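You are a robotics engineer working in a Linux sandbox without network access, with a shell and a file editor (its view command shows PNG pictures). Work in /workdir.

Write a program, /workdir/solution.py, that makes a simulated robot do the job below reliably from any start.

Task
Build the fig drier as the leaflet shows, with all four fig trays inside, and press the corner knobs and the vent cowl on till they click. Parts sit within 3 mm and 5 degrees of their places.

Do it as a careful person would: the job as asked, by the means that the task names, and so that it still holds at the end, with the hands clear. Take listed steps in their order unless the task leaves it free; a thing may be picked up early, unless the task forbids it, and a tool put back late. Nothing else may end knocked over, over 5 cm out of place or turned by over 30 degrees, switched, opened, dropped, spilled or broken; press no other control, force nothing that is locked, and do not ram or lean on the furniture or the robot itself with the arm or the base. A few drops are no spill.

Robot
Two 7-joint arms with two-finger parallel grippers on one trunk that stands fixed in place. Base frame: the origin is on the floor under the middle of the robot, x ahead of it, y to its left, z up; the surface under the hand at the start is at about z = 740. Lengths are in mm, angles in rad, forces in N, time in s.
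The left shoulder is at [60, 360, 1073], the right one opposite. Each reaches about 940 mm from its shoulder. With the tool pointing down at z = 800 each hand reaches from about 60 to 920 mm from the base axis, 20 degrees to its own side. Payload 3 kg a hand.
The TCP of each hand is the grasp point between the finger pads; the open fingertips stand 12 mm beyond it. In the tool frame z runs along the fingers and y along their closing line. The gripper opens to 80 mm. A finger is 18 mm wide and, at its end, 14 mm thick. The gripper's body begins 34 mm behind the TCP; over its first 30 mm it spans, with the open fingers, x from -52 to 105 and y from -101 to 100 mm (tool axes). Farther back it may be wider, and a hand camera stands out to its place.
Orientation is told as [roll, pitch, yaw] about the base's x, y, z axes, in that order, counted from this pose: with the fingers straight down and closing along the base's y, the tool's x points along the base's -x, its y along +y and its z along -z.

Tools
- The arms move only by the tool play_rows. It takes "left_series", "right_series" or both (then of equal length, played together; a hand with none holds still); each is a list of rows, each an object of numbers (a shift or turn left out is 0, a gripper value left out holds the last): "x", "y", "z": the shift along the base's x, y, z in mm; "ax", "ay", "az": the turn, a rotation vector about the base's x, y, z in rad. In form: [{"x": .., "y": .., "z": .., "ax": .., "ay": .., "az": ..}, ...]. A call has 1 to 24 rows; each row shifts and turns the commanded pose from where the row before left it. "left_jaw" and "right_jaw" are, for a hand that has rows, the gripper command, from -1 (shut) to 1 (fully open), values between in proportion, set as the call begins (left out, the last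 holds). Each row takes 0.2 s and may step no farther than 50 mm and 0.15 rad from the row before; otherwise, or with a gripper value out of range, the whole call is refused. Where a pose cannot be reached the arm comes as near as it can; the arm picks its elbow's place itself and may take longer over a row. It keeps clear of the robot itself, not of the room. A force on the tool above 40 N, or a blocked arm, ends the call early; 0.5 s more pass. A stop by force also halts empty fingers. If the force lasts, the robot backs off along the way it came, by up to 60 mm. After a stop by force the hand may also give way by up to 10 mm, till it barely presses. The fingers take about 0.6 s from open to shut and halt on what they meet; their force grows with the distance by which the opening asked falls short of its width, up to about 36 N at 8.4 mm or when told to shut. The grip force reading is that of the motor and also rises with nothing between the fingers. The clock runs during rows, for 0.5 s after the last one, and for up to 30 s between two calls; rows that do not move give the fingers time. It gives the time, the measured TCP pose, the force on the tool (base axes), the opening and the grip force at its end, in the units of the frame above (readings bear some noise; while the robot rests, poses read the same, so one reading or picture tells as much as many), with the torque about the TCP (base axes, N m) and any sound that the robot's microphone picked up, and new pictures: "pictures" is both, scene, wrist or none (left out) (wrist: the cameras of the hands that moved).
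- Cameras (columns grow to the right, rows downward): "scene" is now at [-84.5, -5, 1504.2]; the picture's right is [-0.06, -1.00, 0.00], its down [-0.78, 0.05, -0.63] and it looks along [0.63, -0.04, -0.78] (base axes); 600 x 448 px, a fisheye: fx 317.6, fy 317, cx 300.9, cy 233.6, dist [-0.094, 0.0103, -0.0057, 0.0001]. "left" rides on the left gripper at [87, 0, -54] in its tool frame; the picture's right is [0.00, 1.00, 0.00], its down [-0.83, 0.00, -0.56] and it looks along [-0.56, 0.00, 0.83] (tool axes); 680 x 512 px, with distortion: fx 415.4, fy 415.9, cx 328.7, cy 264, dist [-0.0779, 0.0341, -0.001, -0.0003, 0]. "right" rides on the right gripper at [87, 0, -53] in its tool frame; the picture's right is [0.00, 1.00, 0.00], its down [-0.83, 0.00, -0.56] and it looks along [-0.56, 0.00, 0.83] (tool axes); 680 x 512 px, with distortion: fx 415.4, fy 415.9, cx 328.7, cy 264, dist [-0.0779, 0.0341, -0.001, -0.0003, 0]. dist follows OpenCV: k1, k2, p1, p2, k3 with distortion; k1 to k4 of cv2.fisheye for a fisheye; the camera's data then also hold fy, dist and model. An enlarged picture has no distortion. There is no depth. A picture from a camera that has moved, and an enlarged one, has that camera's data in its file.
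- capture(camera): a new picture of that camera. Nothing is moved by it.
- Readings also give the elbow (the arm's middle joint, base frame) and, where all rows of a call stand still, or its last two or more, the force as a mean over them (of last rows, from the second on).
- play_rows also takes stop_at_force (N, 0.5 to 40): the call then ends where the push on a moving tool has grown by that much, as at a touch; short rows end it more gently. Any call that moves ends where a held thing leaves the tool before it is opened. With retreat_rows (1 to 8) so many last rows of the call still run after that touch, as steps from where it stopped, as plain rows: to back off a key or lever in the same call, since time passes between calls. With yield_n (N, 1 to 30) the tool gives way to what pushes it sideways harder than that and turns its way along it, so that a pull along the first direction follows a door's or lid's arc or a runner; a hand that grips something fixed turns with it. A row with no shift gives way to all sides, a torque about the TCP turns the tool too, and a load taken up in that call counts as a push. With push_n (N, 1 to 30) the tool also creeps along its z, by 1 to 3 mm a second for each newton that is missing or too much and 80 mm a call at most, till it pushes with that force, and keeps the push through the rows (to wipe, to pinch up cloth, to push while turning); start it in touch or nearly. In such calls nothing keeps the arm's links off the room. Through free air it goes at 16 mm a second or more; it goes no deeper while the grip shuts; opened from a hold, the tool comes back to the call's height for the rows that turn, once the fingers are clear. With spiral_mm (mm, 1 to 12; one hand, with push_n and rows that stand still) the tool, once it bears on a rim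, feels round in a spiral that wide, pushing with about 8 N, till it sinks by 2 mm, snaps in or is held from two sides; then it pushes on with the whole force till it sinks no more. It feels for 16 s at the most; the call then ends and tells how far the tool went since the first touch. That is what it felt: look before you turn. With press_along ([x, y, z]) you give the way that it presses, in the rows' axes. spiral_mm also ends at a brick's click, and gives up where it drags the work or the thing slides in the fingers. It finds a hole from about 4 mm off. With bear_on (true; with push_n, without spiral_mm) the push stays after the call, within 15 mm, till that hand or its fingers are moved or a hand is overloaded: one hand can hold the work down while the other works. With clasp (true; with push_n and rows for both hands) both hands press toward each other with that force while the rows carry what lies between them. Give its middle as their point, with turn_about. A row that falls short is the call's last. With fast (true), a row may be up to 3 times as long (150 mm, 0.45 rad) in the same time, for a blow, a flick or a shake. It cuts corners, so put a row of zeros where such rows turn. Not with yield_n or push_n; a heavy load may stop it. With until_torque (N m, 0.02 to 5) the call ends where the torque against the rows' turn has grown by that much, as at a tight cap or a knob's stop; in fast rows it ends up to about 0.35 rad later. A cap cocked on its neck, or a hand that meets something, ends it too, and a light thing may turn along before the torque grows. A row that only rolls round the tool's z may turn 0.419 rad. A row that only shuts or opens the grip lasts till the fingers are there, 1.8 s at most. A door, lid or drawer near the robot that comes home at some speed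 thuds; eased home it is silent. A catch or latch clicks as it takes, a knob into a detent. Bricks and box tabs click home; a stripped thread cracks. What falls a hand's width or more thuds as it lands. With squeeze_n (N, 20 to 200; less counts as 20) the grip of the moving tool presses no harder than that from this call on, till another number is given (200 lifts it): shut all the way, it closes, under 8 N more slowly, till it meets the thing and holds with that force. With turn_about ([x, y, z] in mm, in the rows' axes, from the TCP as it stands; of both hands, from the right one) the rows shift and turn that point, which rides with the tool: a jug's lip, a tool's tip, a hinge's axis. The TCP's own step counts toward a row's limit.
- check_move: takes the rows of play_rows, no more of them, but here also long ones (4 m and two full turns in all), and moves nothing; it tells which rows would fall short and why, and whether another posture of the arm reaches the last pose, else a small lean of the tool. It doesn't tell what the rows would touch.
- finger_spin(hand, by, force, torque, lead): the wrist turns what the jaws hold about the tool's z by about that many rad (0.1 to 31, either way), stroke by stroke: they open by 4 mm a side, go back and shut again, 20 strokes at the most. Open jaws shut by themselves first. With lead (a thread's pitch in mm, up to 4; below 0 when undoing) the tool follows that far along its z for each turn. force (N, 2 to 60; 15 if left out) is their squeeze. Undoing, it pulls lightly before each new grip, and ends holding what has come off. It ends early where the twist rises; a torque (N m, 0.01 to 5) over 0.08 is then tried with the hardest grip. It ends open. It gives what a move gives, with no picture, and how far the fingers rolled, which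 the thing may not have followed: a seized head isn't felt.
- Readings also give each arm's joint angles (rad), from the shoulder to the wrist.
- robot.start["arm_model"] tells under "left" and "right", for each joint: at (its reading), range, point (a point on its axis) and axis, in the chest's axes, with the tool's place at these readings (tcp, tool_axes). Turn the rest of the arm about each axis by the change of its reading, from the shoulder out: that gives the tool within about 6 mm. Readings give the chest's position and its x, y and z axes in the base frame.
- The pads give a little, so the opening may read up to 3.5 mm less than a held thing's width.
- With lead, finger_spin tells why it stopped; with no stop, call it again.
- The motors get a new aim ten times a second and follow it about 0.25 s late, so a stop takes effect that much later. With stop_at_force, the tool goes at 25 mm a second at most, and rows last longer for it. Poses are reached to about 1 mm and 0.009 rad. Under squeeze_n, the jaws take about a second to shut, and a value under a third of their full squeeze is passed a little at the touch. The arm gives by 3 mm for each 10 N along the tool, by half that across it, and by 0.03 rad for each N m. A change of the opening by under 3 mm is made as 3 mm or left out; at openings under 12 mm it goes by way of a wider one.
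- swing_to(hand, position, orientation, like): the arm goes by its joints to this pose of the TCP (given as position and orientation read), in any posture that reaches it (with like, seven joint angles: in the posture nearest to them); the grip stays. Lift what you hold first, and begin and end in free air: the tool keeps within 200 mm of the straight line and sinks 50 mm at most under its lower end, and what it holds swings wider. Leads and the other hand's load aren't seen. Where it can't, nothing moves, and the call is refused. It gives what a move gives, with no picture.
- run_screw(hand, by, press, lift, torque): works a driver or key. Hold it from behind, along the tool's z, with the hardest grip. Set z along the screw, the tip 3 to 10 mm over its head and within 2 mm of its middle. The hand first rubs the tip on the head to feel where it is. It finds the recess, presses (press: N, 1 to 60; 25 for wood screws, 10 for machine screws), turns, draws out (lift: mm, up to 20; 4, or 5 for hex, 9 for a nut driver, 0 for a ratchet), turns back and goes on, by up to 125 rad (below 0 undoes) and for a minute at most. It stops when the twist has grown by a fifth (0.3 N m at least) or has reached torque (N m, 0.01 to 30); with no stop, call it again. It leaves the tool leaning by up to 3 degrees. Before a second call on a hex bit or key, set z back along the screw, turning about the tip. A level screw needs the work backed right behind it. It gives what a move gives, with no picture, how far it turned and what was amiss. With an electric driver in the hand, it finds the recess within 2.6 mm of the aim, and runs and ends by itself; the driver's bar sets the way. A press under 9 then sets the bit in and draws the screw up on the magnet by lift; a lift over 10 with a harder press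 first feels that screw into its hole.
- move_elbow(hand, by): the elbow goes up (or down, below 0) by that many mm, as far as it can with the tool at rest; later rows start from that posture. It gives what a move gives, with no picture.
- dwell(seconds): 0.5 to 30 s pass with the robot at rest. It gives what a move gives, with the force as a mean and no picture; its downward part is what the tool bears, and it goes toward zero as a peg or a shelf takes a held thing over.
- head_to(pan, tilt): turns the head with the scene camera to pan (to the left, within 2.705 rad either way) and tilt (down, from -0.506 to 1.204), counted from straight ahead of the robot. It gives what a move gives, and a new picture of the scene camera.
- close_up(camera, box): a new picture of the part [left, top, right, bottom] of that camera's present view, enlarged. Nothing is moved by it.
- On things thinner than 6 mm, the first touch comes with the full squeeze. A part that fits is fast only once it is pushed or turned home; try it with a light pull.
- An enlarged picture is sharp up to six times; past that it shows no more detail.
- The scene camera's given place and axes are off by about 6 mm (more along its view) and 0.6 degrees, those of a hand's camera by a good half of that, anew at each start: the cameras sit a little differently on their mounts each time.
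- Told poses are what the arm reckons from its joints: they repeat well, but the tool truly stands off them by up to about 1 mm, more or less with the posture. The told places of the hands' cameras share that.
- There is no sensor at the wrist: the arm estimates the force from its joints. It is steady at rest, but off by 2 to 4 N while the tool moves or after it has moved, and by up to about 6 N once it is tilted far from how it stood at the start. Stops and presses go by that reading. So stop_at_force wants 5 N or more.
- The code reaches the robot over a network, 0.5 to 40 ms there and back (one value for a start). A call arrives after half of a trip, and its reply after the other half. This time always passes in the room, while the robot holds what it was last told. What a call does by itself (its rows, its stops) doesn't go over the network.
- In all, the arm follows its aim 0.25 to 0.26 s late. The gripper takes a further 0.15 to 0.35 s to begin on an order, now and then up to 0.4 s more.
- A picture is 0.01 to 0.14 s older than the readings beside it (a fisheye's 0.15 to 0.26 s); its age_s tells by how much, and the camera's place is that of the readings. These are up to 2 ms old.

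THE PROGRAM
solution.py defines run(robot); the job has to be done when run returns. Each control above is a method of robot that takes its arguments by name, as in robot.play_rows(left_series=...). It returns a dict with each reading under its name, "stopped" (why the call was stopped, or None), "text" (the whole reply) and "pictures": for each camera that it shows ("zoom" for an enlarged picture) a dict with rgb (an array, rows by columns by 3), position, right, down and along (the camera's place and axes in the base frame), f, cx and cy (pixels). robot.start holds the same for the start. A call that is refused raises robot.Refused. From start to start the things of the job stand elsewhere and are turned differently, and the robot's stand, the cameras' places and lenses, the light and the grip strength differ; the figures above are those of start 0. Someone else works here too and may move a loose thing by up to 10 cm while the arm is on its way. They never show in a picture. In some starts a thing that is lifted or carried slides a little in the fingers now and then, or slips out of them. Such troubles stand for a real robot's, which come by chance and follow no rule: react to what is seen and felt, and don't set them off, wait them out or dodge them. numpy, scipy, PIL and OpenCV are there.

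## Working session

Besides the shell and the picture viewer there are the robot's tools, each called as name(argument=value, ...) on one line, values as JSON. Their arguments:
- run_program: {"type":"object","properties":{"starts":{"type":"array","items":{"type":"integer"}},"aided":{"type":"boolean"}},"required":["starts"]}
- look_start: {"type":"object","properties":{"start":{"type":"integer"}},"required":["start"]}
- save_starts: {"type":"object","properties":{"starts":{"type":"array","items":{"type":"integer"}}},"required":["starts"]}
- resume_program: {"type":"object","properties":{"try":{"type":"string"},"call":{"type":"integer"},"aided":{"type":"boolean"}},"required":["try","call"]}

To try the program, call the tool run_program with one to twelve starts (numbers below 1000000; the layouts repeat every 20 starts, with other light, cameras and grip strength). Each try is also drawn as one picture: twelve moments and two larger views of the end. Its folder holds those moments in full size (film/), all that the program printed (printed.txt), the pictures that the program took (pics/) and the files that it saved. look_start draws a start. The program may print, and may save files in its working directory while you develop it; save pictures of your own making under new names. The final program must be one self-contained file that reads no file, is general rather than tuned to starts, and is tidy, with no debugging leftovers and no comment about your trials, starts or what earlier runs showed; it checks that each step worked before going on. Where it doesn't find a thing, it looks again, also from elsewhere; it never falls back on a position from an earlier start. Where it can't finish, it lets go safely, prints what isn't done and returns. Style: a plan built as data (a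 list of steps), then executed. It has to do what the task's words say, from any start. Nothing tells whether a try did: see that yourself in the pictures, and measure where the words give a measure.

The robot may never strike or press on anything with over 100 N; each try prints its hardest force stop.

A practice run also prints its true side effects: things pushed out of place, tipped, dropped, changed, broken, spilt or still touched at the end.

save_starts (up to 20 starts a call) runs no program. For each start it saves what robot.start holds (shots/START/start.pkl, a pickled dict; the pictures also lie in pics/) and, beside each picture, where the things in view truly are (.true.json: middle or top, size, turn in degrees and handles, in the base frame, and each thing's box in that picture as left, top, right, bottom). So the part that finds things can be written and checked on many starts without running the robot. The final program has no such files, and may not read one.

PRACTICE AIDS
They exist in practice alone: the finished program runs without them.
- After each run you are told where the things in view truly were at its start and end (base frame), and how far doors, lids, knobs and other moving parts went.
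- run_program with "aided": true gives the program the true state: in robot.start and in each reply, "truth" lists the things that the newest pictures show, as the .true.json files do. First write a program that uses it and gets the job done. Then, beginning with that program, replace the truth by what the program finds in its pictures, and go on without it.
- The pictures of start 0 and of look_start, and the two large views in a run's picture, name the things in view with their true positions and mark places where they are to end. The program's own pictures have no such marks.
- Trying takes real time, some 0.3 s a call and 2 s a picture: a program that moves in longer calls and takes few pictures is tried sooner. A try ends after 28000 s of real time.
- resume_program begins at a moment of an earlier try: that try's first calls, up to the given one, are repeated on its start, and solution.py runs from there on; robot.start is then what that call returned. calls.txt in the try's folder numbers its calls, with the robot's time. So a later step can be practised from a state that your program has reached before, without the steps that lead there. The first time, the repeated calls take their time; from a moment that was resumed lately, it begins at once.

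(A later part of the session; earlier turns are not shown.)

run_program(starts=[0,1,9,10,12,17], aided=true)

```text
start 0: the program ran to its end; ended at 55 s after 44 calls; force stops 0; side effects: none; picture: runs/007_start0/film.png
truly, at the start (base frame, mm): drier base middle [759.0, -65.0, 749.0], turned 7.0 degrees; side frame middle [835.0, -236.0, 835.0], turned 90.0 degrees; side frame middle [835.0, -384.0, 835.0], turned -90.0 degrees; fly screen middle [835.0, -280.0, 815.0], turned 0.0 degrees; fly screen middle [835.0, -330.0, 815.0], turned 0.0 degrees; fig tray middle [616.0, 154.0, 749.0], turned -85.0 degrees; fig tray middle [615.0, 377.0, 749.0], turned 173.0 degrees; fig tray middle [798.0, 152.0, 749.0], turned 106.0 degrees; fig tray middle [828.0, 343.0, 749.0], turned -160.0 degrees; drier roof middle [623.0, -284.0, 752.0], turned -89.0 degrees; corner knob middle [552.0, -106.0, 750.0], turned -34.0 degrees; corner knob middle [921.0, -467.0, 750.0], turned 43.0 degrees; corner knob middle [580.0, -500.0, 750.0], turned 2.0 degrees; corner knob middle [827.0, -459.0, 750.0], turned 3.0 degrees; vent cowl middle [624.0, -561.0, 758.0], turned 54.0 degrees
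truly, at the end (base frame, mm): drier base middle [759.0, -65.0, 749.0], turned 7.0 degrees; side frame middle [835.0, -236.0, 835.0], turned 90.0 degrees; side frame middle [835.0, -384.0, 835.0], turned -90.0 degrees; fly screen middle [835.0, -280.0, 815.0], turned 0.0 degrees; fly screen middle [835.0, -330.0, 815.0], turned 0.0 degrees; fig tray middle [616.0, 154.0, 749.0], turned -85.0 degrees; fig tray middle [615.0, 377.0, 749.0], turned 173.0 degrees; fig tray middle [798.0, 152.0, 749.0], turned 106.0 degrees; fig tray middle [828.0, 343.0, 749.0], turned -160.0 degrees; drier roof middle [623.0, -284.0, 752.0], turned -89.0 degrees; corner knob middle [921.0, -467.0, 750.0], turned 43.0 degrees; corner knob middle [580.0, -500.0, 750.0], turned 2.0 degrees; corner knob middle [827.0, -459.0, 750.0], turned 3.0 degrees; vent cowl middle [624.0, -561.0, 758.0], turned 54.0 degrees
 t 32.1 [498.8, 378.1, 1019.9] [0.004, -0.002, 0.004] F [-0.1, 0.1, -0.4] M [0.09, 0.02, -0.03] w 80.0 0.1 q [0.459, -0.297, -0.49, 2.496, -0.18, 0.913, 0.099] None []
27 go left t 34.6 [599.2, 375.6, 924.0] [0.004, -0.002, 0.0] F [-0.4, -0.2, -0.2] M [-0.15, -0.03, 0.07] w 80.0 0.0 q [0.473, 0.209, -0.503, 2.248, 0.148, 0.714, -0.133] None []
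28 zoom left [615. 377. 749.] 1.74 times; it has an f, cx and cy of its own
29 zoom left [599.20563195 421.61163197 921.18402914] 3.07 times; it has an f, cx and cy of its own
30 zoom left [599.20636795 329.61236797 920.81603086] 3.08 times; it has an f, cx and cy of its own
31 go left t 37.4 [609.5, 362.2, 922.7] [-0.005, 0.0, 1.196] F [-0.8, -0.8, 0.9] M [-0.04, 0.04, -0.05] w 80.0 0.1 q [0.656, 0.265, -0.665, 2.211, 0.248, 0.73, 1.018] None []
32 zoom left [615. 377. 749.] 1.73 times; it has an f, cx and cy of its own
33 go left t 40.2 [667.6, 377.6, 915.4] [0.002, 0.403, 0.002] F [-0.3, -1.0, 0.6] M [0.14, 0.12, -0.14] w 80.0 0.1 q [0.297, 0.63, -0.4, 1.576, 0.202, 1.389, -0.157] None []
34 zoom left [615. 377. 749.] 1.74 times; it has an f, cx and cy of its own
35 go left t 42.6 [604.1, 387.9, 922.5] [-0.002, 0.004, -0.799] F [0.4, -1.1, 0.1] M [0.21, 0.08, -0.05] w 80.0 0.0 q [0.298, 0.215, -0.351, 2.225, 0.108, 0.721, -0.927] None []
36 zoom left [615. 377. 749.] 1.73 times; it has an f, cx and cy of its own
37 go left t 44.7 [615.0, 394.1, 922.6] [0.0, -0.004, -1.571] F [-0.5, -0.2, -1.1] M [-0.04, 0.19, -0.03] w 80.0 0.0 q [0.183, 0.234, -0.248, 2.189, 0.091, 0.726, -1.696] None []
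38 zoom left [615. 377. 749.] 1.73 times; it has an f, cx and cy of its own
39 go left t 46.9 [602.6, 362.3, 922.2] [0.005, 0.197, -2.297] F [0.0, 0.6, -0.5] M [-0.01, 0.11, 0.06] w 80.0 0.0 q [0.216, 0.161, -0.202, 2.334, -0.225, 0.527, -2.091] None []
40 zoom left [615. 377. 749.] 1.73 times; it has an f, cx and cy of its own
41 go left t 49.1 [630.6, 379.3, 922.7] [-0.004, 0.009, -3.004] F [-0.7, 0.1, -0.3] M [-0.05, -0.05, 0.0] w 80.0 0.1 q [0.024, 0.262, -0.058, 2.14, 0.016, 0.731, -3.047] None []
42 zoom left [615. 377. 749.] 1.73 times; it has an f, cx and cy of its own
43 go left t 52.6 [500.3, 376.8, 1018.9] [0.005, -0.005, -1.497] F [0.0, 0.0, 0.5] M [-0.01, 0.16, -0.06] w 80.0 0.1 q [0.084, -0.258, -0.122, 2.499, -0.035, 0.895, -1.51] None []
44 go left t 55.3 [328.9, 619.2, 1050.0] [-0.003, 0.0, 0.002] F [0.0, -0.5, 0.1] M [0.02, -0.04, -0.05] w 80.0 0.0 q [-0.482, -0.534, -0.274, 2.635, -0.159, 1.031, -0.635] None []

start 1: the program ran to its end; ended at 58 s after 44 calls; force stops 0; side effects: none; picture: runs/007_start1/film.png
truly, at the start (base frame, mm): drier base middle [789.0, -79.0, 749.0], turned 0.0 degrees; side frame middle [835.0, -236.0, 835.0], turned 90.0 degrees; side frame middle [835.0, -384.0, 835.0], turned -90.0 degrees; fly screen middle [835.0, -280.0, 815.0], turned 0.0 degrees; fly screen middle [835.0, -330.0, 815.0], turned 0.0 degrees; fig tray middle [590.0, 69.0, 749.0], turned 94.0 degrees; fig tray middle [630.0, 380.0, 749.0], turned -122.0 degrees; fig tray middle [811.0, 141.0, 749.0], turned 10.0 degrees; fig tray middle [862.0, 328.0, 749.0], turned -92.0 degrees; drier roof middle [630.0, -297.0, 752.0], turned -94.0 degrees; corner knob middle [564.0, -451.0, 750.0], turned 67.0 degrees;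 corner knob middle [747.0, -469.0, 750.0], turned 98.0 degrees; corner knob middle [698.0, -445.0, 750.0], turned 11.0 degrees; vent cowl middle [661.0, -514.0, 758.0], turned 132.0 degrees
truly, at the end (base frame, mm): drier base middle [789.0, -79.0, 749.0], turned 0.0 degrees; side frame middle [835.0, -236.0, 835.0], turned 90.0 degrees; side frame middle [835.0, -384.0, 835.0], turned -90.0 degrees; fly screen middle [835.0, -280.0, 815.0], turned 0.0 degrees; fly screen middle [835.0, -330.0, 815.0], turned 0.0 degrees; fig tray middle [590.0, 69.0, 749.0], turned 94.0 degrees; fig tray middle [630.0, 380.0, 749.0], turned -122.0 degrees; fig tray middle [811.0, 141.0, 749.0], turned 10.0 degrees; fig tray middle [862.0, 328.0, 749.0], turned -92.0 degrees; drier roof middle [630.0, -297.0, 752.0], turned -94.0 degrees; corner knob middle [567.0, -616.0, 750.0], turned 24.0 degrees; corner knob middle [564.0, -451.0, 750.0], turned 67.0 degrees; corner knob middle [747.0, -469.0, 750.0], turned 98.0 degrees; corner knob middle [698.0, -445.0, 750.0], turned 11.0 degrees; vent cowl middle [661.0, -514.0, 758.0], turned 132.0 degrees
ft t 34.8 [499.7, 381.3, 1019.4] [0.002, -0.002, 0.0] F [-2.9, 0.3, 1.5] M [0.04, -0.35, 0.08] w 79.9 0.0 q [0.456, -0.293, -0.494, 2.494, -0.176, 0.911, 0.087] None []
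27 go left t 37.3 [613.9, 378.8, 923.2] [0.002, -0.002, 0.0] F [-1.9, -0.3, 1.3] M [0.07, -0.18, 0.15] w 79.9 0.0 q [0.459, 0.251, -0.497, 2.194, 0.175, 0.731, -0.155] None []
28 zoom left [630. 380. 749.] 1.73 times; it has an f, cx and cy of its own
29 zoom left [613.90581598 424.805908   920.29201175] 3.07 times; it has an f, cx and cy of its own
30 zoom left [613.90618398 332.806092   920.10801225] 3.08 times; it has an f, cx and cy of its own
31 go left t 40.2 [623.7, 364.8, 922.4] [-0.003, 0.002, 1.199] F [-3.1, -0.6, 0.0] M [0.18, -0.25, 0.24] w 79.9 0.1 q [0.648, 0.312, -0.668, 2.155, 0.286, 0.756, 0.991] None []
32 zoom left [630. 380. 749.] 1.73 times; it has an f, cx and cy of its own
33 go left t 43.0 [682.5, 380.7, 914.9] [0.002, 0.403, 0.005] F [-2.2, -0.1, 0.7] M [-0.04, -0.38, 0.28] w 79.9 0.1 q [0.295, 0.686, -0.421, 1.492, 0.229, 1.426, -0.168] None []
34 zoom left [630. 380. 749.] 1.73 times; it has an f, cx and cy of its own
35 go left t 45.4 [619.2, 392.4, 923.1] [0.002, 0.002, -0.801] F [-1.0, -1.0, -0.4] M [0.23, -0.09, -0.01] w 79.9 0.1 q [0.278, 0.251, -0.339, 2.173, 0.12, 0.735, -0.941] None []
36 zoom left [630. 380. 749.] 1.74 times; it has an f, cx and cy of its own
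37 go left t 47.6 [630.1, 395.8, 922.0] [-0.003, -0.002, -1.574] F [-1.9, 1.1, 1.2] M [0.0, -0.34, 0.06] w 79.9 0.1 q [0.157, 0.276, -0.225, 2.128, 0.091, 0.752, -1.7] None []
38 zoom left [630. 380. 749.] 1.73 times; it has an f, cx and cy of its own
39 go left t 49.8 [617.4, 366.2, 923.0] [0.0, 0.192, -2.295] F [-1.9, 0.9, 0.2] M [0.01, -0.21, 0.2] w 79.9 0.0 q [0.185, 0.197, -0.178, 2.276, -0.211, 0.555, -2.108] None []
40 zoom left [630. 380. 749.] 1.73 times; it has an f, cx and cy of its own
41 go left t 52.0 [646.5, 382.8, 922.7] [-0.003, 0.004, -3.002] F [-2.1, 0.3, 0.3] M [0.01, -0.29, 0.25] w 79.9 0.1 q [0.033, 0.305, -0.073, 2.075, 0.026, 0.759, -3.058] None []
42 zoom left [630. 380. 749.] 1.74 times; it has an f, cx and cy of its own
43 go left t 54.8 [499.9, 379.1, 1019.2] [0.005, -0.002, -1.499] F [-1.7, -0.9, -0.1] M [0.06, -0.18, 0.28] w 79.9 0.0 q [0.051, -0.26, -0.093, 2.499, -0.028, 0.895, -1.522] None []
44 go left t 57.5 [329.9, 620.4, 1050.6] [0.0, 0.004, 0.005] F [-0.4, 0.2, -0.3] M [0.1, -0.12, 0.19] w 79.9 0.2 q [-0.506, -0.527, -0.248, 2.632, -0.147, 1.031, -0.641] None []

start 9: the program ran to its end; ended at 56 s after 44 calls; force stops 0; side effects: none; picture: runs/007_start9/film.png
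truly, at the start (base frame, mm): drier base middle [865.0, -41.0, 749.0], turned -1.0 degrees; side frame middle [835.0, -186.0, 835.0], turned 90.0 degrees; side frame middle [835.0, -334.0, 835.0], turned -90.0 degrees; fly screen middle [835.0, -230.0, 815.0], turned 0.0 degrees; fly screen middle [835.0, -280.0, 815.0], turned 0.0 degrees; fig tray middle [586.0, 148.0, 749.0], turned 83.0 degrees; fig tray middle [623.0, 350.0, 749.0], turned -122.0 degrees; fig tray middle [827.0, 189.0, 749.0], turned -112.0 degrees; fig tray middle [836.0, 372.0, 749.0], turned -83.0 degrees; drier roof middle [648.0, -199.0, 752.0], turned -91.0 degrees; corner knob middle [708.0, -422.0, 750.0], turned 74.0 degrees; corner knob middle [629.0, -331.0, 750.0], turned -73.0 degrees; corner knob middle [688.0, -534.0, 750.0], turned -91.0 degrees; corner knob middle [667.0, -376.0, 750.0], turned -45.0 degrees; vent cowl middle [891.0, -473.0, 758.0], turned 64.0 degrees
truly, at the end (base frame, mm): drier base middle [865.0, -41.0, 749.0], turned -1.0 degrees; side frame middle [835.0, -186.0, 835.0], turned 90.0 degrees; side frame middle [835.0, -334.0, 835.0], turned -90.0 degrees; fly screen middle [835.0, -230.0, 815.0], turned 0.0 degrees; fly screen middle [835.0, -280.0, 815.0], turned 0.0 degrees; fig tray middle [586.0, 148.0, 749.0], turned 83.0 degrees; fig tray middle [623.0, 350.0, 749.0], turned -122.0 degrees; fig tray middle [827.0, 189.0, 749.0], turned -112.0 degrees; fig tray middle [836.0, 372.0, 749.0], turned -83.0 degrees; drier roof middle [648.0, -199.0, 752.0], turned -91.0 degrees; corner knob middle [708.0, -422.0, 750.0], turned 74.0 degrees; corner knob middle [629.0, -331.0, 750.0], turned -73.0 degrees; corner knob middle [688.0, -534.0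, 750.0], turned -91.0 degrees; corner knob middle [667.0, -376.0, 750.0], turned -45.0 degrees; vent cowl middle [891.0, -473.0, 758.0], turned 64.0 degrees
4, 1.023, -0.808] None []
26 go left t 34.2 [500.5, 349.7, 1020.6] [0.004, 0.005, 0.0] F [0.2, 0.5, 0.1] M [-0.1, 0.14, -0.04] w 80.0 0.2 q [-0.136, -0.257, 0.157, 2.489, 0.045, 0.913, -0.01] None []
27 go left t 35.9 [606.5, 350.4, 921.7] [-0.007, 0.0, -0.002] F [0.6, 0.3, -0.2] M [-0.05, 0.09, 0.0] w 80.0 0.1 q [-0.141, 0.208, 0.157, 2.224, -0.038, 0.712, 0.04] None []
28 zoom left [623. 350. 749.] 1.73 times; it has an f, cx and cy of its own
29 zoom left [606.59195569 396.37778122 918.37807613] 3.07 times; it has an f, cx and cy of its own
30 zoom left [606.40796032 304.38021921 919.02207087] 3.08 times; it has an f, cx and cy of its own
31 go left t 38.7 [617.3, 334.8, 923.2] [0.004, 0.0, 1.195] F [-1.1, 0.0, -0.1] M [-0.02, -0.08, 0.0] w 80.0 0.0 q [0.017, 0.232, 0.028, 2.18, -0.012, 0.733, 1.25] None []
32 zoom left [623. 350. 749.] 1.73 times; it has an f, cx and cy of its own
33 go left t 41.5 [675.7, 350.7, 915.5] [-0.002, 0.4, 0.0] F [-0.4, -1.2, 0.3] M [0.14, 0.0, -0.17] w 80.0 0.1 q [-0.12, 0.62, 0.166, 1.541, -0.082, 1.388, 0.066] None []
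34 zoom left [623. 350. 749.] 1.73 times; it has an f, cx and cy of its own
35 go left t 43.8 [612.0, 362.1, 921.9] [0.007, 0.0, -0.796] F [2.2, -0.6, 0.0] M [0.08, 0.23, -0.1] w 80.0 0.1 q [-0.29, 0.227, 0.288, 2.208, -0.103, 0.714, -0.726] None []
36 zoom left [623. 350. 749.] 1.73 times; it has an f, cx and cy of its own
37 go left t 46.0 [623.3, 366.2, 922.7] [-0.005, 0.0, -1.573] F [-0.9, -0.3, -0.5] M [0.04, 0.03, 0.01] w 80.0 0.0 q [-0.375, 0.265, 0.37, 2.155, -0.14, 0.747, -1.487] None []
38 zoom left [623. 350. 749.] 1.73 times; it has an f, cx and cy of its own
39 go left t 48.1 [610.4, 335.5, 923.1] [0.0, 0.197, -2.297] F [0.7, 0.3, -1.3] M [0.07, 0.14, -0.01] w 80.0 0.0 q [-0.346, 0.199, 0.408, 2.285, -0.426, 0.59, -1.901] None []
40 zoom left [623. 350. 749.] 1.73 times; it has an f, cx and cy of its own
41 go left t 50.2 [639.6, 353.2, 921.6] [0.002, 0.005, -3.002] F [0.1, -0.5, -0.5] M [-0.08, 0.03, 0.0] w 80.0 0.0 q [-0.571, 0.344, 0.599, 2.1, -0.278, 0.768, -2.8] None []
42 zoom left [623. 350. 749.] 1.73 times; it has an f, cx and cy of its own
43 go left t 53.0 [498.9, 349.3, 1019.4] [0.0, -0.004, -1.497] F [1.1, 0.4, 0.1] M [0.03, 0.17, 0.01] w 80.0 0.0 q [-0.586, -0.316, 0.599, 2.496, 0.223, 0.922, -1.646] None []
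44 go left t 55.7 [329.7, 620.2, 1050.4] [-0.003, -0.002, 0.0] F [0.1, -0.2, 0.5] M [0.05, 0.09, 0.11] w 80.0 0.0 q [-1.112, -0.539, 0.326, 2.632, 0.199, 1.037, -0.93] None []

start 10: the program ran to its end; ended at 58 s after 44 calls; force stops 0; side effects: none; picture: runs/007_start10/film.png
truly, at the start (base frame, mm): drier base middle [791.0, 110.0, 749.0], turned -4.0 degrees; side frame middle [835.0, -86.0, 835.0], turned 90.0 degrees; side frame middle [835.0, -234.0, 835.0], turned -90.0 degrees; fly screen middle [835.0, -130.0, 815.0], turned 0.0 degrees; fly screen middle [835.0, -180.0, 815.0], turned 0.0 degrees; fig tray middle [628.0, 323.0, 749.0], turned -26.0 degrees; fig tray middle [611.0, 510.0, 749.0], turned 104.0 degrees; fig tray middle [844.0, 341.0, 749.0], turned -87.0 degrees; fig tray middle [824.0, 537.0, 749.0], turned -57.0 degrees; drier roof middle [634.0, -170.0, 752.0], turned -87.0 degrees; corner knob middle [637.0, -347.0, 750.0], turned -68.0 degrees; corner knob middle [828.0, -332.0, 750.0], turned 22.0 degrees; corner knob middle [781.0, -335.0, 750.0], turned -162.0 degrees; corner knob middle [671.0, -401.0, 750.0], turned -142.0 degrees; vent cowl middle [828.0, -399.0, 758.0], turned -22.0 degrees
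truly, at the end (base frame, mm): drier base middle [791.0, 110.0, 749.0], turned -4.0 degrees; side frame middle [835.0, -86.0, 835.0], turned 90.0 degrees; side frame middle [835.0, -234.0, 835.0], turned -90.0 degrees; fly screen middle [835.0, -130.0, 815.0], turned 0.0 degrees; fly screen middle [835.0, -180.0, 815.0], turned 0.0 degrees; fig tray middle [628.0, 323.0, 749.0], turned -26.0 degrees; fig tray middle [611.0, 510.0, 749.0], turned 104.0 degrees; fig tray middle [844.0, 341.0, 749.0], turned -87.0 degrees; fig tray middle [824.0, 537.0, 749.0], turned -57.0 degrees; drier roof middle [634.0, -170.0, 752.0], turned -87.0 degrees; corner knob middle [637.0, -347.0, 750.0], turned -68.0 degrees; corner knob middle [671.0, -401.0, 750.0], turned -142.0 degrees; vent cowl middle [828.0, -399.0, 758.0], turned -22.0 degrees
499.2, 324.8, 1020.3] [0.004, -0.002, -0.002] F [-0.3, 0.6, -1.6] M [0.08, -0.08, 0.06] w 80.0 0.1 q [0.115, -0.258, -0.033, 2.494, -0.016, 0.902, 0.089] None []
27 go left t 36.5 [611.6, 323.1, 922.4] [-0.005, 0.003, -0.002] F [-1.4, 0.1, -0.1] M [0.09, -0.17, -0.01] w 80.0 0.0 q [0.105, 0.222, -0.04, 2.197, 0.021, 0.726, 0.049] None []
28 zoom left [628. 323. 749.] 1.73 times; it has an f, cx and cy of its own
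29 zoom left [611.68227894 369.08435247 919.17005299] 3.07 times; it has an f, cx and cy of its own
30 zoom left [611.49966135 277.08568371 919.63004901] 3.08 times; it has an f, cx and cy of its own
31 go left t 40.2 [622.3, 307.3, 923.0] [0.003, -0.002, 1.201] F [-0.8, 0.0, 0.1] M [0.15, 0.04, 0.01] w 80.0 0.0 q [0.255, 0.253, -0.164, 2.154, 0.058, 0.742, 1.255] None []
32 zoom left [628. 323. 749.] 1.74 times; it has an f, cx and cy of its own
33 go left t 43.0 [680.2, 322.4, 914.4] [-0.002, 0.396, 0.002] F [0.8, 0.1, -1.3] M [-0.05, -0.03, 0.01] w 80.0 0.0 q [0.047, 0.632, 0.01, 1.517, 0.017, 1.391, 0.051] None []
34 zoom left [628. 323. 749.] 1.73 times; it has an f, cx and cy of its own
35 go left t 45.4 [617.0, 333.4, 923.7] [0.005, 0.007, -0.801] F [0.8, -1.7, -1.7] M [0.34, 0.08, 0.09] w 80.0 0.0 q [-0.066, 0.23, 0.117, 2.182, -0.052, 0.733, -0.714] None []
36 zoom left [628. 323. 749.] 1.74 times; it has an f, cx and cy of its own
37 go left t 47.6 [628.0, 339.4, 922.1] [-0.003, -0.003, -1.569] F [-0.8, -2.1, -0.8] M [0.4, -0.17, -0.06] w 80.0 0.1 q [-0.166, 0.267, 0.204, 2.14, -0.073, 0.745, -1.484] None []
38 zoom left [628. 323. 749.] 1.73 times; it has an f, cx and cy of its own
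39 go left t 49.8 [615.6, 309.7, 922.5] [-0.002, 0.204, -2.299] F [-1.3, 0.7, -0.5] M [0.1, -0.06, 0.01] w 80.0 0.0 q [-0.127, 0.208, 0.239, 2.258, -0.389, 0.599, -1.881] None []
40 zoom left [628. 323. 749.] 1.73 times; it has an f, cx and cy of its own
41 go left t 52.0 [643.7, 325.2, 922.9] [0.001, -0.005, -3.002] F [-0.9, -0.9, -1.3] M [0.1, -0.04, -0.02] w 80.0 0.0 q [-0.316, 0.325, 0.386, 2.073, -0.168, 0.778, -2.829] None []
42 zoom left [628. 323. 749.] 1.73 times; it has an f, cx and cy of its own
43 go left t 54.8 [499.7, 323.4, 1018.9] [0.003, -0.002, -1.494] F [0.0, -0.6, -1.2] M [0.21, 0.04, 0.04] w 80.0 0.0 q [-0.284, -0.272, 0.361, 2.494, 0.122, 0.902, -1.506] None []
44 go left t 57.6 [329.7, 620.0, 1050.0] [-0.002, 0.006, -0.004] F [-0.1, -0.9, -0.1] M [0.23, -0.05, -0.04] w 80.0 0.0 q [-0.84, -0.51, 0.07, 2.634, 0.037, 1.025, -0.801] None []

start 12: the program ran to its end; ended at 57 s after 44 calls; force stops 0; side effects: none; picture: runs/007_start12/film.png
truly, at the start (base frame, mm): drier base middle [792.0, -1.0, 749.0], turned -91.0 degrees; side frame middle [835.0, -186.0, 835.0], turned 90.0 degrees; side frame middle [835.0, -334.0, 835.0], turned -90.0 degrees; fly screen middle [835.0, -230.0, 815.0], turned 0.0 degrees; fly screen middle [835.0, -280.0, 815.0], turned 0.0 degrees; fig tray middle [671.0, 240.0, 749.0], turned -93.0 degrees; fig tray middle [646.0, 429.0, 749.0], turned 153.0 degrees; fig tray middle [594.0, -31.0, 749.0], turned -84.0 degrees; fig tray middle [825.0, 415.0, 749.0], turned 99.0 degrees; drier roof middle [625.0, -243.0, 752.0], turned -94.0 degrees; corner knob middle [601.0, -389.0, 750.0], turned 172.0 degrees; corner knob middle [764.0, -563.0, 750.0], turned 121.0 degrees; corner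 knob middle [742.0, -394.0, 750.0], turned 171.0 degrees; vent cowl middle [772.0, -484.0, 758.0], turned 130.0 degrees
truly, at the end (base frame, mm): drier base middle [792.0, -1.0, 749.0], turned -91.0 degrees; side frame middle [835.0, -186.0, 835.0], turned 90.0 degrees; side frame middle [835.0, -334.0, 835.0], turned -90.0 degrees; fly screen middle [835.0, -230.0, 815.0], turned 0.0 degrees; fly screen middle [835.0, -280.0, 815.0], turned 0.0 degrees; fig tray middle [671.0, 240.0, 749.0], turned -93.0 degrees; fig tray middle [646.0, 429.0, 749.0], turned 153.0 degrees; fig tray middle [594.0, -31.0, 749.0], turned -84.0 degrees; fig tray middle [825.0, 415.0, 749.0], turned 99.0 degrees; drier roof middle [625.0, -243.0, 752.0], turned -94.0 degrees; corner knob middle [601.0, -389.0, 750.0], turned 172.0 degrees; corner knob middle [764.0, -563.0, 750.0], turned 121.0 degrees; vent cowl middle [772.0, -484.0, 758.0], turned 130.0 degrees
.7 [500.3, 428.0, 1019.6] [0.0, 0.0, 0.002] F [-0.2, 0.9, -0.3] M [-0.16, -0.21, 0.03] w 79.9 0.1 q [0.344, -0.272, -0.487, 2.477, -0.159, 0.913, -0.03] None []
27 go left t 36.7 [629.6, 430.2, 922.9] [-0.002, 0.002, 0.002] F [-0.4, 0.7, -0.4] M [-0.16, -0.16, 0.04] w 79.9 0.1 q [0.333, 0.304, -0.466, 2.117, 0.197, 0.761, -0.257] None []
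28 zoom left [646. 429. 749.] 1.73 times; it has an f, cx and cy of its own
29 zoom left [629.50182827 476.19380365 919.80801225] 3.07 times; it has an f, cx and cy of its own
30 zoom left [629.68619578 384.19417238 919.99201175] 3.08 times; it has an f, cx and cy of its own
31 go left t 39.5 [640.3, 413.6, 923.3] [0.003, -0.007, 1.197] F [-0.1, 0.2, 0.1] M [-0.07, -0.04, 0.04] w 79.9 0.1 q [0.543, 0.367, -0.654, 2.08, 0.3, 0.789, 0.904] None []
32 zoom left [646. 429. 749.] 1.73 times; it has an f, cx and cy of its own
33 go left t 42.3 [698.6, 429.2, 914.5] [-0.002, 0.402, -0.002] F [-0.8, -0.4, -0.6] M [-0.07, -0.21, 0.03] w 79.9 0.2 q [0.192, 0.745, -0.396, 1.384, 0.206, 1.461, -0.225] None []
34 zoom left [646. 429. 749.] 1.73 times; it has an f, cx and cy of its own
35 go left t 44.7 [635.0, 440.0, 923.3] [0.0, 0.003, -0.796] F [-1.8, 0.8, 0.3] M [-0.03, -0.27, 0.03] w 79.9 0.0 q [0.157, 0.302, -0.302, 2.093, 0.124, 0.766, -1.018] None []
36 zoom left [646. 429. 749.] 1.73 times; it has an f, cx and cy of its own
37 go left t 46.9 [646.3, 445.6, 922.9] [0.003, 0.0, -1.571] F [-0.4, -0.5, 0.3] M [0.02, -0.16, 0.07] w 79.9 0.1 q [0.03, 0.323, -0.18, 2.053, 0.084, 0.77, -1.773] None []
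38 zoom left [646. 429. 749.] 1.74 times; it has an f, cx and cy of its own
39 go left t 49.1 [633.2, 414.9, 921.7] [-0.001, 0.201, -2.299] F [-0.6, 1.1, 0.0] M [-0.08, -0.11, 0.08] w 79.9 0.1 q [0.052, 0.239, -0.133, 2.224, -0.209, 0.548, -2.199] None []
40 zoom left [646. 429. 749.] 1.73 times; it has an f, cx and cy of its own
41 go left t 51.3 [661.9, 431.3, 923.2] [0.002, 0.0, -2.998] F [0.0, -0.4, -0.4] M [-0.02, -0.08, -0.04] w 79.9 0.0 q [-0.108, 0.353, -0.01, 1.997, 0.009, 0.792, -3.122] None []
42 zoom left [646. 429. 749.] 1.73 times; it has an f, cx and cy of its own
43 go left t 54.1 [500.6, 429.5, 1019.8] [0.002, -0.005, -1.501] F [-0.5, 0.4, -0.1] M [0.08, -0.18, -0.06] w 79.9 0.1 q [-0.086, -0.241, -0.072, 2.478, -0.016, 0.902, -1.646] None []
44 go left t 56.8 [330.0, 619.1, 1049.6] [-0.003, 0.004, 0.002] F [-1.3, 0.1, -0.2] M [-0.08, -0.27, 0.03] w 79.9 0.1 q [-0.574, -0.52, -0.182, 2.635, -0.105, 1.026, -0.677] None []

start 17: the program ran to its end; ended at 59 s after 44 calls; force stops 0; side effects: none; picture: runs/007_start17/film.png
truly, at the start (base frame, mm): drier base middle [814.0, 107.0, 749.0], turned -91.0 degrees; side frame middle [835.0, -86.0, 835.0], turned 90.0 degrees; side frame middle [835.0, -234.0, 835.0], turned -90.0 degrees; fly screen middle [835.0, -130.0, 815.0], turned 0.0 degrees; fly screen middle [835.0, -180.0, 815.0], turned 0.0 degrees; fig tray middle [632.0, 161.0, 749.0], turned -1.0 degrees; fig tray middle [643.0, 590.0, 749.0], turned -71.0 degrees; fig tray middle [793.0, 316.0, 749.0], turned -76.0 degrees; fig tray middle [860.0, 502.0, 749.0], turned -70.0 degrees; drier roof middle [621.0, -128.0, 752.0], turned -83.0 degrees; corner knob middle [685.0, -480.0, 750.0], turned -1.0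 degrees; corner knob middle [617.0, 56.0, 750.0], turned -88.0 degrees; corner knob middle [606.0, -345.0, 750.0], turned -26.0 degrees; corner knob middle [750.0, -368.0, 750.0], turned 55.0 degrees; vent cowl middle [662.0, -312.0, 758.0], turned 177.0 degrees
truly, at the end (base frame, mm): drier base middle [814.0, 107.0, 749.0], turned -91.0 degrees; side frame middle [835.0, -86.0, 835.0], turned 90.0 degrees; side frame middle [835.0, -234.0, 835.0], turned -90.0 degrees; fly screen middle [835.0, -130.0, 815.0], turned 0.0 degrees; fly screen middle [835.0, -180.0, 815.0], turned 0.0 degrees; fig tray middle [632.0, 161.0, 749.0], turned -1.0 degrees; fig tray middle [643.0, 590.0, 749.0], turned -71.0 degrees; fig tray middle [793.0, 316.0, 749.0], turned -76.0 degrees; fig tray middle [860.0, 502.0, 749.0], turned -70.0 degrees; drier roof middle [621.0, -128.0, 752.0], turned -83.0 degrees; corner knob middle [685.0, -480.0, 750.0], turned -1.0 degrees; corner knob middle [617.0, 56.0, 750.0], turned -88.0 degrees; corner knob middle [606.0, -345.0, 750.0], turned -26.0 degrees; vent cowl middle [662.0, -312.0, 758.0], turned 177.0 degrees
9, -0.78] None []
26 go left t 36.2 [498.8, 161.7, 1019.9] [0.0, 0.0, 0.003] F [-0.7, 0.0, 0.7] M [0.05, -0.15, 0.06] w 79.9 0.1 q [0.213, -0.138, 0.208, 2.365, 0.037, 0.911, 0.4] None []
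27 go left t 38.7 [616.2, 160.2, 923.1] [0.0, 0.0, -0.005] F [-0.2, 0.6, 0.5] M [-0.12, -0.02, 0.03] w 79.9 0.0 q [0.185, 0.319, 0.164, 2.054, -0.073, 0.773, 0.389] None []
28 zoom left [632. 161. 749.] 1.73 times; it has an f, cx and cy of its own
29 zoom left [616.42999904 206.199425   920.1       ] 3.07 times; it has an f, cx and cy of its own
30 zoom left [615.97000096 114.200575   920.1       ] 3.08 times; it has an f, cx and cy of its own
31 go left t 41.5 [625.3, 145.5, 922.8] [0.002, 0.001, 1.199] F [0.0, 0.2, 0.0] M [0.07, -0.04, 0.06] w 79.9 0.0 q [0.365, 0.351, -0.002, 2.0, 0.002, 0.792, 1.56] None []
32 zoom left [632. 161. 749.] 1.73 times; it has an f, cx and cy of its own
33 go left t 44.3 [685.2, 161.5, 916.3] [-0.005, 0.4, 0.003] F [-0.1, 0.2, 0.1] M [-0.14, -0.08, -0.07] w 79.9 0.2 q [0.138, 0.75, 0.19, 1.326, -0.007, 1.456, 0.311] None []
34 zoom left [632. 161. 749.] 1.74 times; it has an f, cx and cy of its own
35 go left t 46.7 [620.3, 172.7, 922.2] [0.009, 0.0, -0.8] F [1.5, 0.7, 0.1] M [-0.11, 0.12, 0.1] w 79.9 0.0 q [0.024, 0.33, 0.309, 2.058, -0.154, 0.77, -0.37] None []
36 zoom left [632. 161. 749.] 1.73 times; it has an f, cx and cy of its own
37 go left t 48.9 [632.0, 177.3, 923.4] [-0.004, 0.002, -1.573] F [0.3, 1.0, 0.4] M [-0.16, -0.07, -0.03] w 79.9 0.0 q [-0.089, 0.37, 0.417, 2.011, -0.206, 0.805, -1.126] None []
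38 zoom left [632. 161. 749.] 1.74 times; it has an f, cx and cy of its own
39 go left t 51.0 [619.5, 146.9, 922.5] [-0.005, 0.197, -2.298] F [0.5, 1.5, -0.8] M [-0.03, 0.0, 0.04] w 79.9 0.0 q [-0.038, 0.354, 0.454, 2.054, -0.501, 0.768, -1.548] None []
40 zoom left [632. 161. 749.] 1.73 times; it has an f, cx and cy of its own
41 go left t 53.2 [648.6, 163.4, 922.0] [0.007, 0.0, -3.0] F [0.1, -0.5, 1.1] M [0.05, 0.03, 0.05] w 79.9 0.0 q [-0.258, 0.476, 0.625, 1.927, -0.358, 0.848, -2.447] None []
42 zoom left [632. 161. 749.] 1.73 times; it has an f, cx and cy of its own
43 go left t 56.0 [500.3, 161.0, 1019.9] [0.002, -0.002, -1.496] F [0.9, 0.7, -1.2] M [-0.06, 0.15, -0.05] w 79.9 0.0 q [-0.204, -0.161, 0.618, 2.361, 0.119, 0.913, -1.161] None []
44 go left t 59.2 [328.9, 620.7, 1050.0] [-0.004, -0.002, -0.004] F [-0.2, 0.8, -0.8] M [-0.11, -0.06, 0.04] w 79.9 0.1 q [-0.883, -0.517, 0.108, 2.637, 0.066, 1.021, -0.826] None []
```

```bash
cd /workdir; ls runs; ls runs/007*/ runs/007*/pics | head -90 | tr '\n' ' '
```

```text
002_start1
003_start0
004_start0
005_start0
006_start0
007_start0
007_start1
007_start10
007_start12
007_start17
007_start9
runs/007_start0/: calls.txt film film.png pics printed.txt solution.py truth.json  runs/007_start0/pics: 000_left.json 000_left.png 000_right.json 000_right.png 000_scene.json 000_scene.png 003_scene.json 003_scene.png 004_zoom.json 004_zoom.png 005_zoom.json 005_zoom.png 006_zoom.json 006_zoom.png 008_right.json 008_right.png 009_zoom.json 009_zoom.png 010_zoom.json 010_zoom.png 011_zoom.json 011_zoom.png 012_right.json 012_right.png 014_zoom.json 014_zoom.png 015_right.json 015_right.png 016_zoom.json 016_zoom.png 017_right.json 017_right.png 019_zoom.json 019_zoom.png 020_right.json 020_right.png 021_zoom.json 021_zoom.png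 022_right.json 022_right.png 023_zoom.json 023_zoom.png 024_right.json 024_right.png 026_zoom.json 026_zoom.png 031_left.json 031_left.png 033_zoom.json 033_zoom.png 034_zoom.json 034_zoom.png 035_zoom.json 035_zoom.png 036_left.json 036_left.png 037_zoom.json 037_zoom.png 038_left.json 038_left.png 040_zoom.json 040_zoom.png 041_left.json 041_left.png 042_zoom.json 042_zoom.png 043_left.json 043_left.png 044_zoom.json 044_zoom.png 045_left.json 045_left.png 047_zoom.json 047_zoom.png 048_left.json 048_left.png 049_zoom.json 049_zoom.png  runs/007_start1/: 
```

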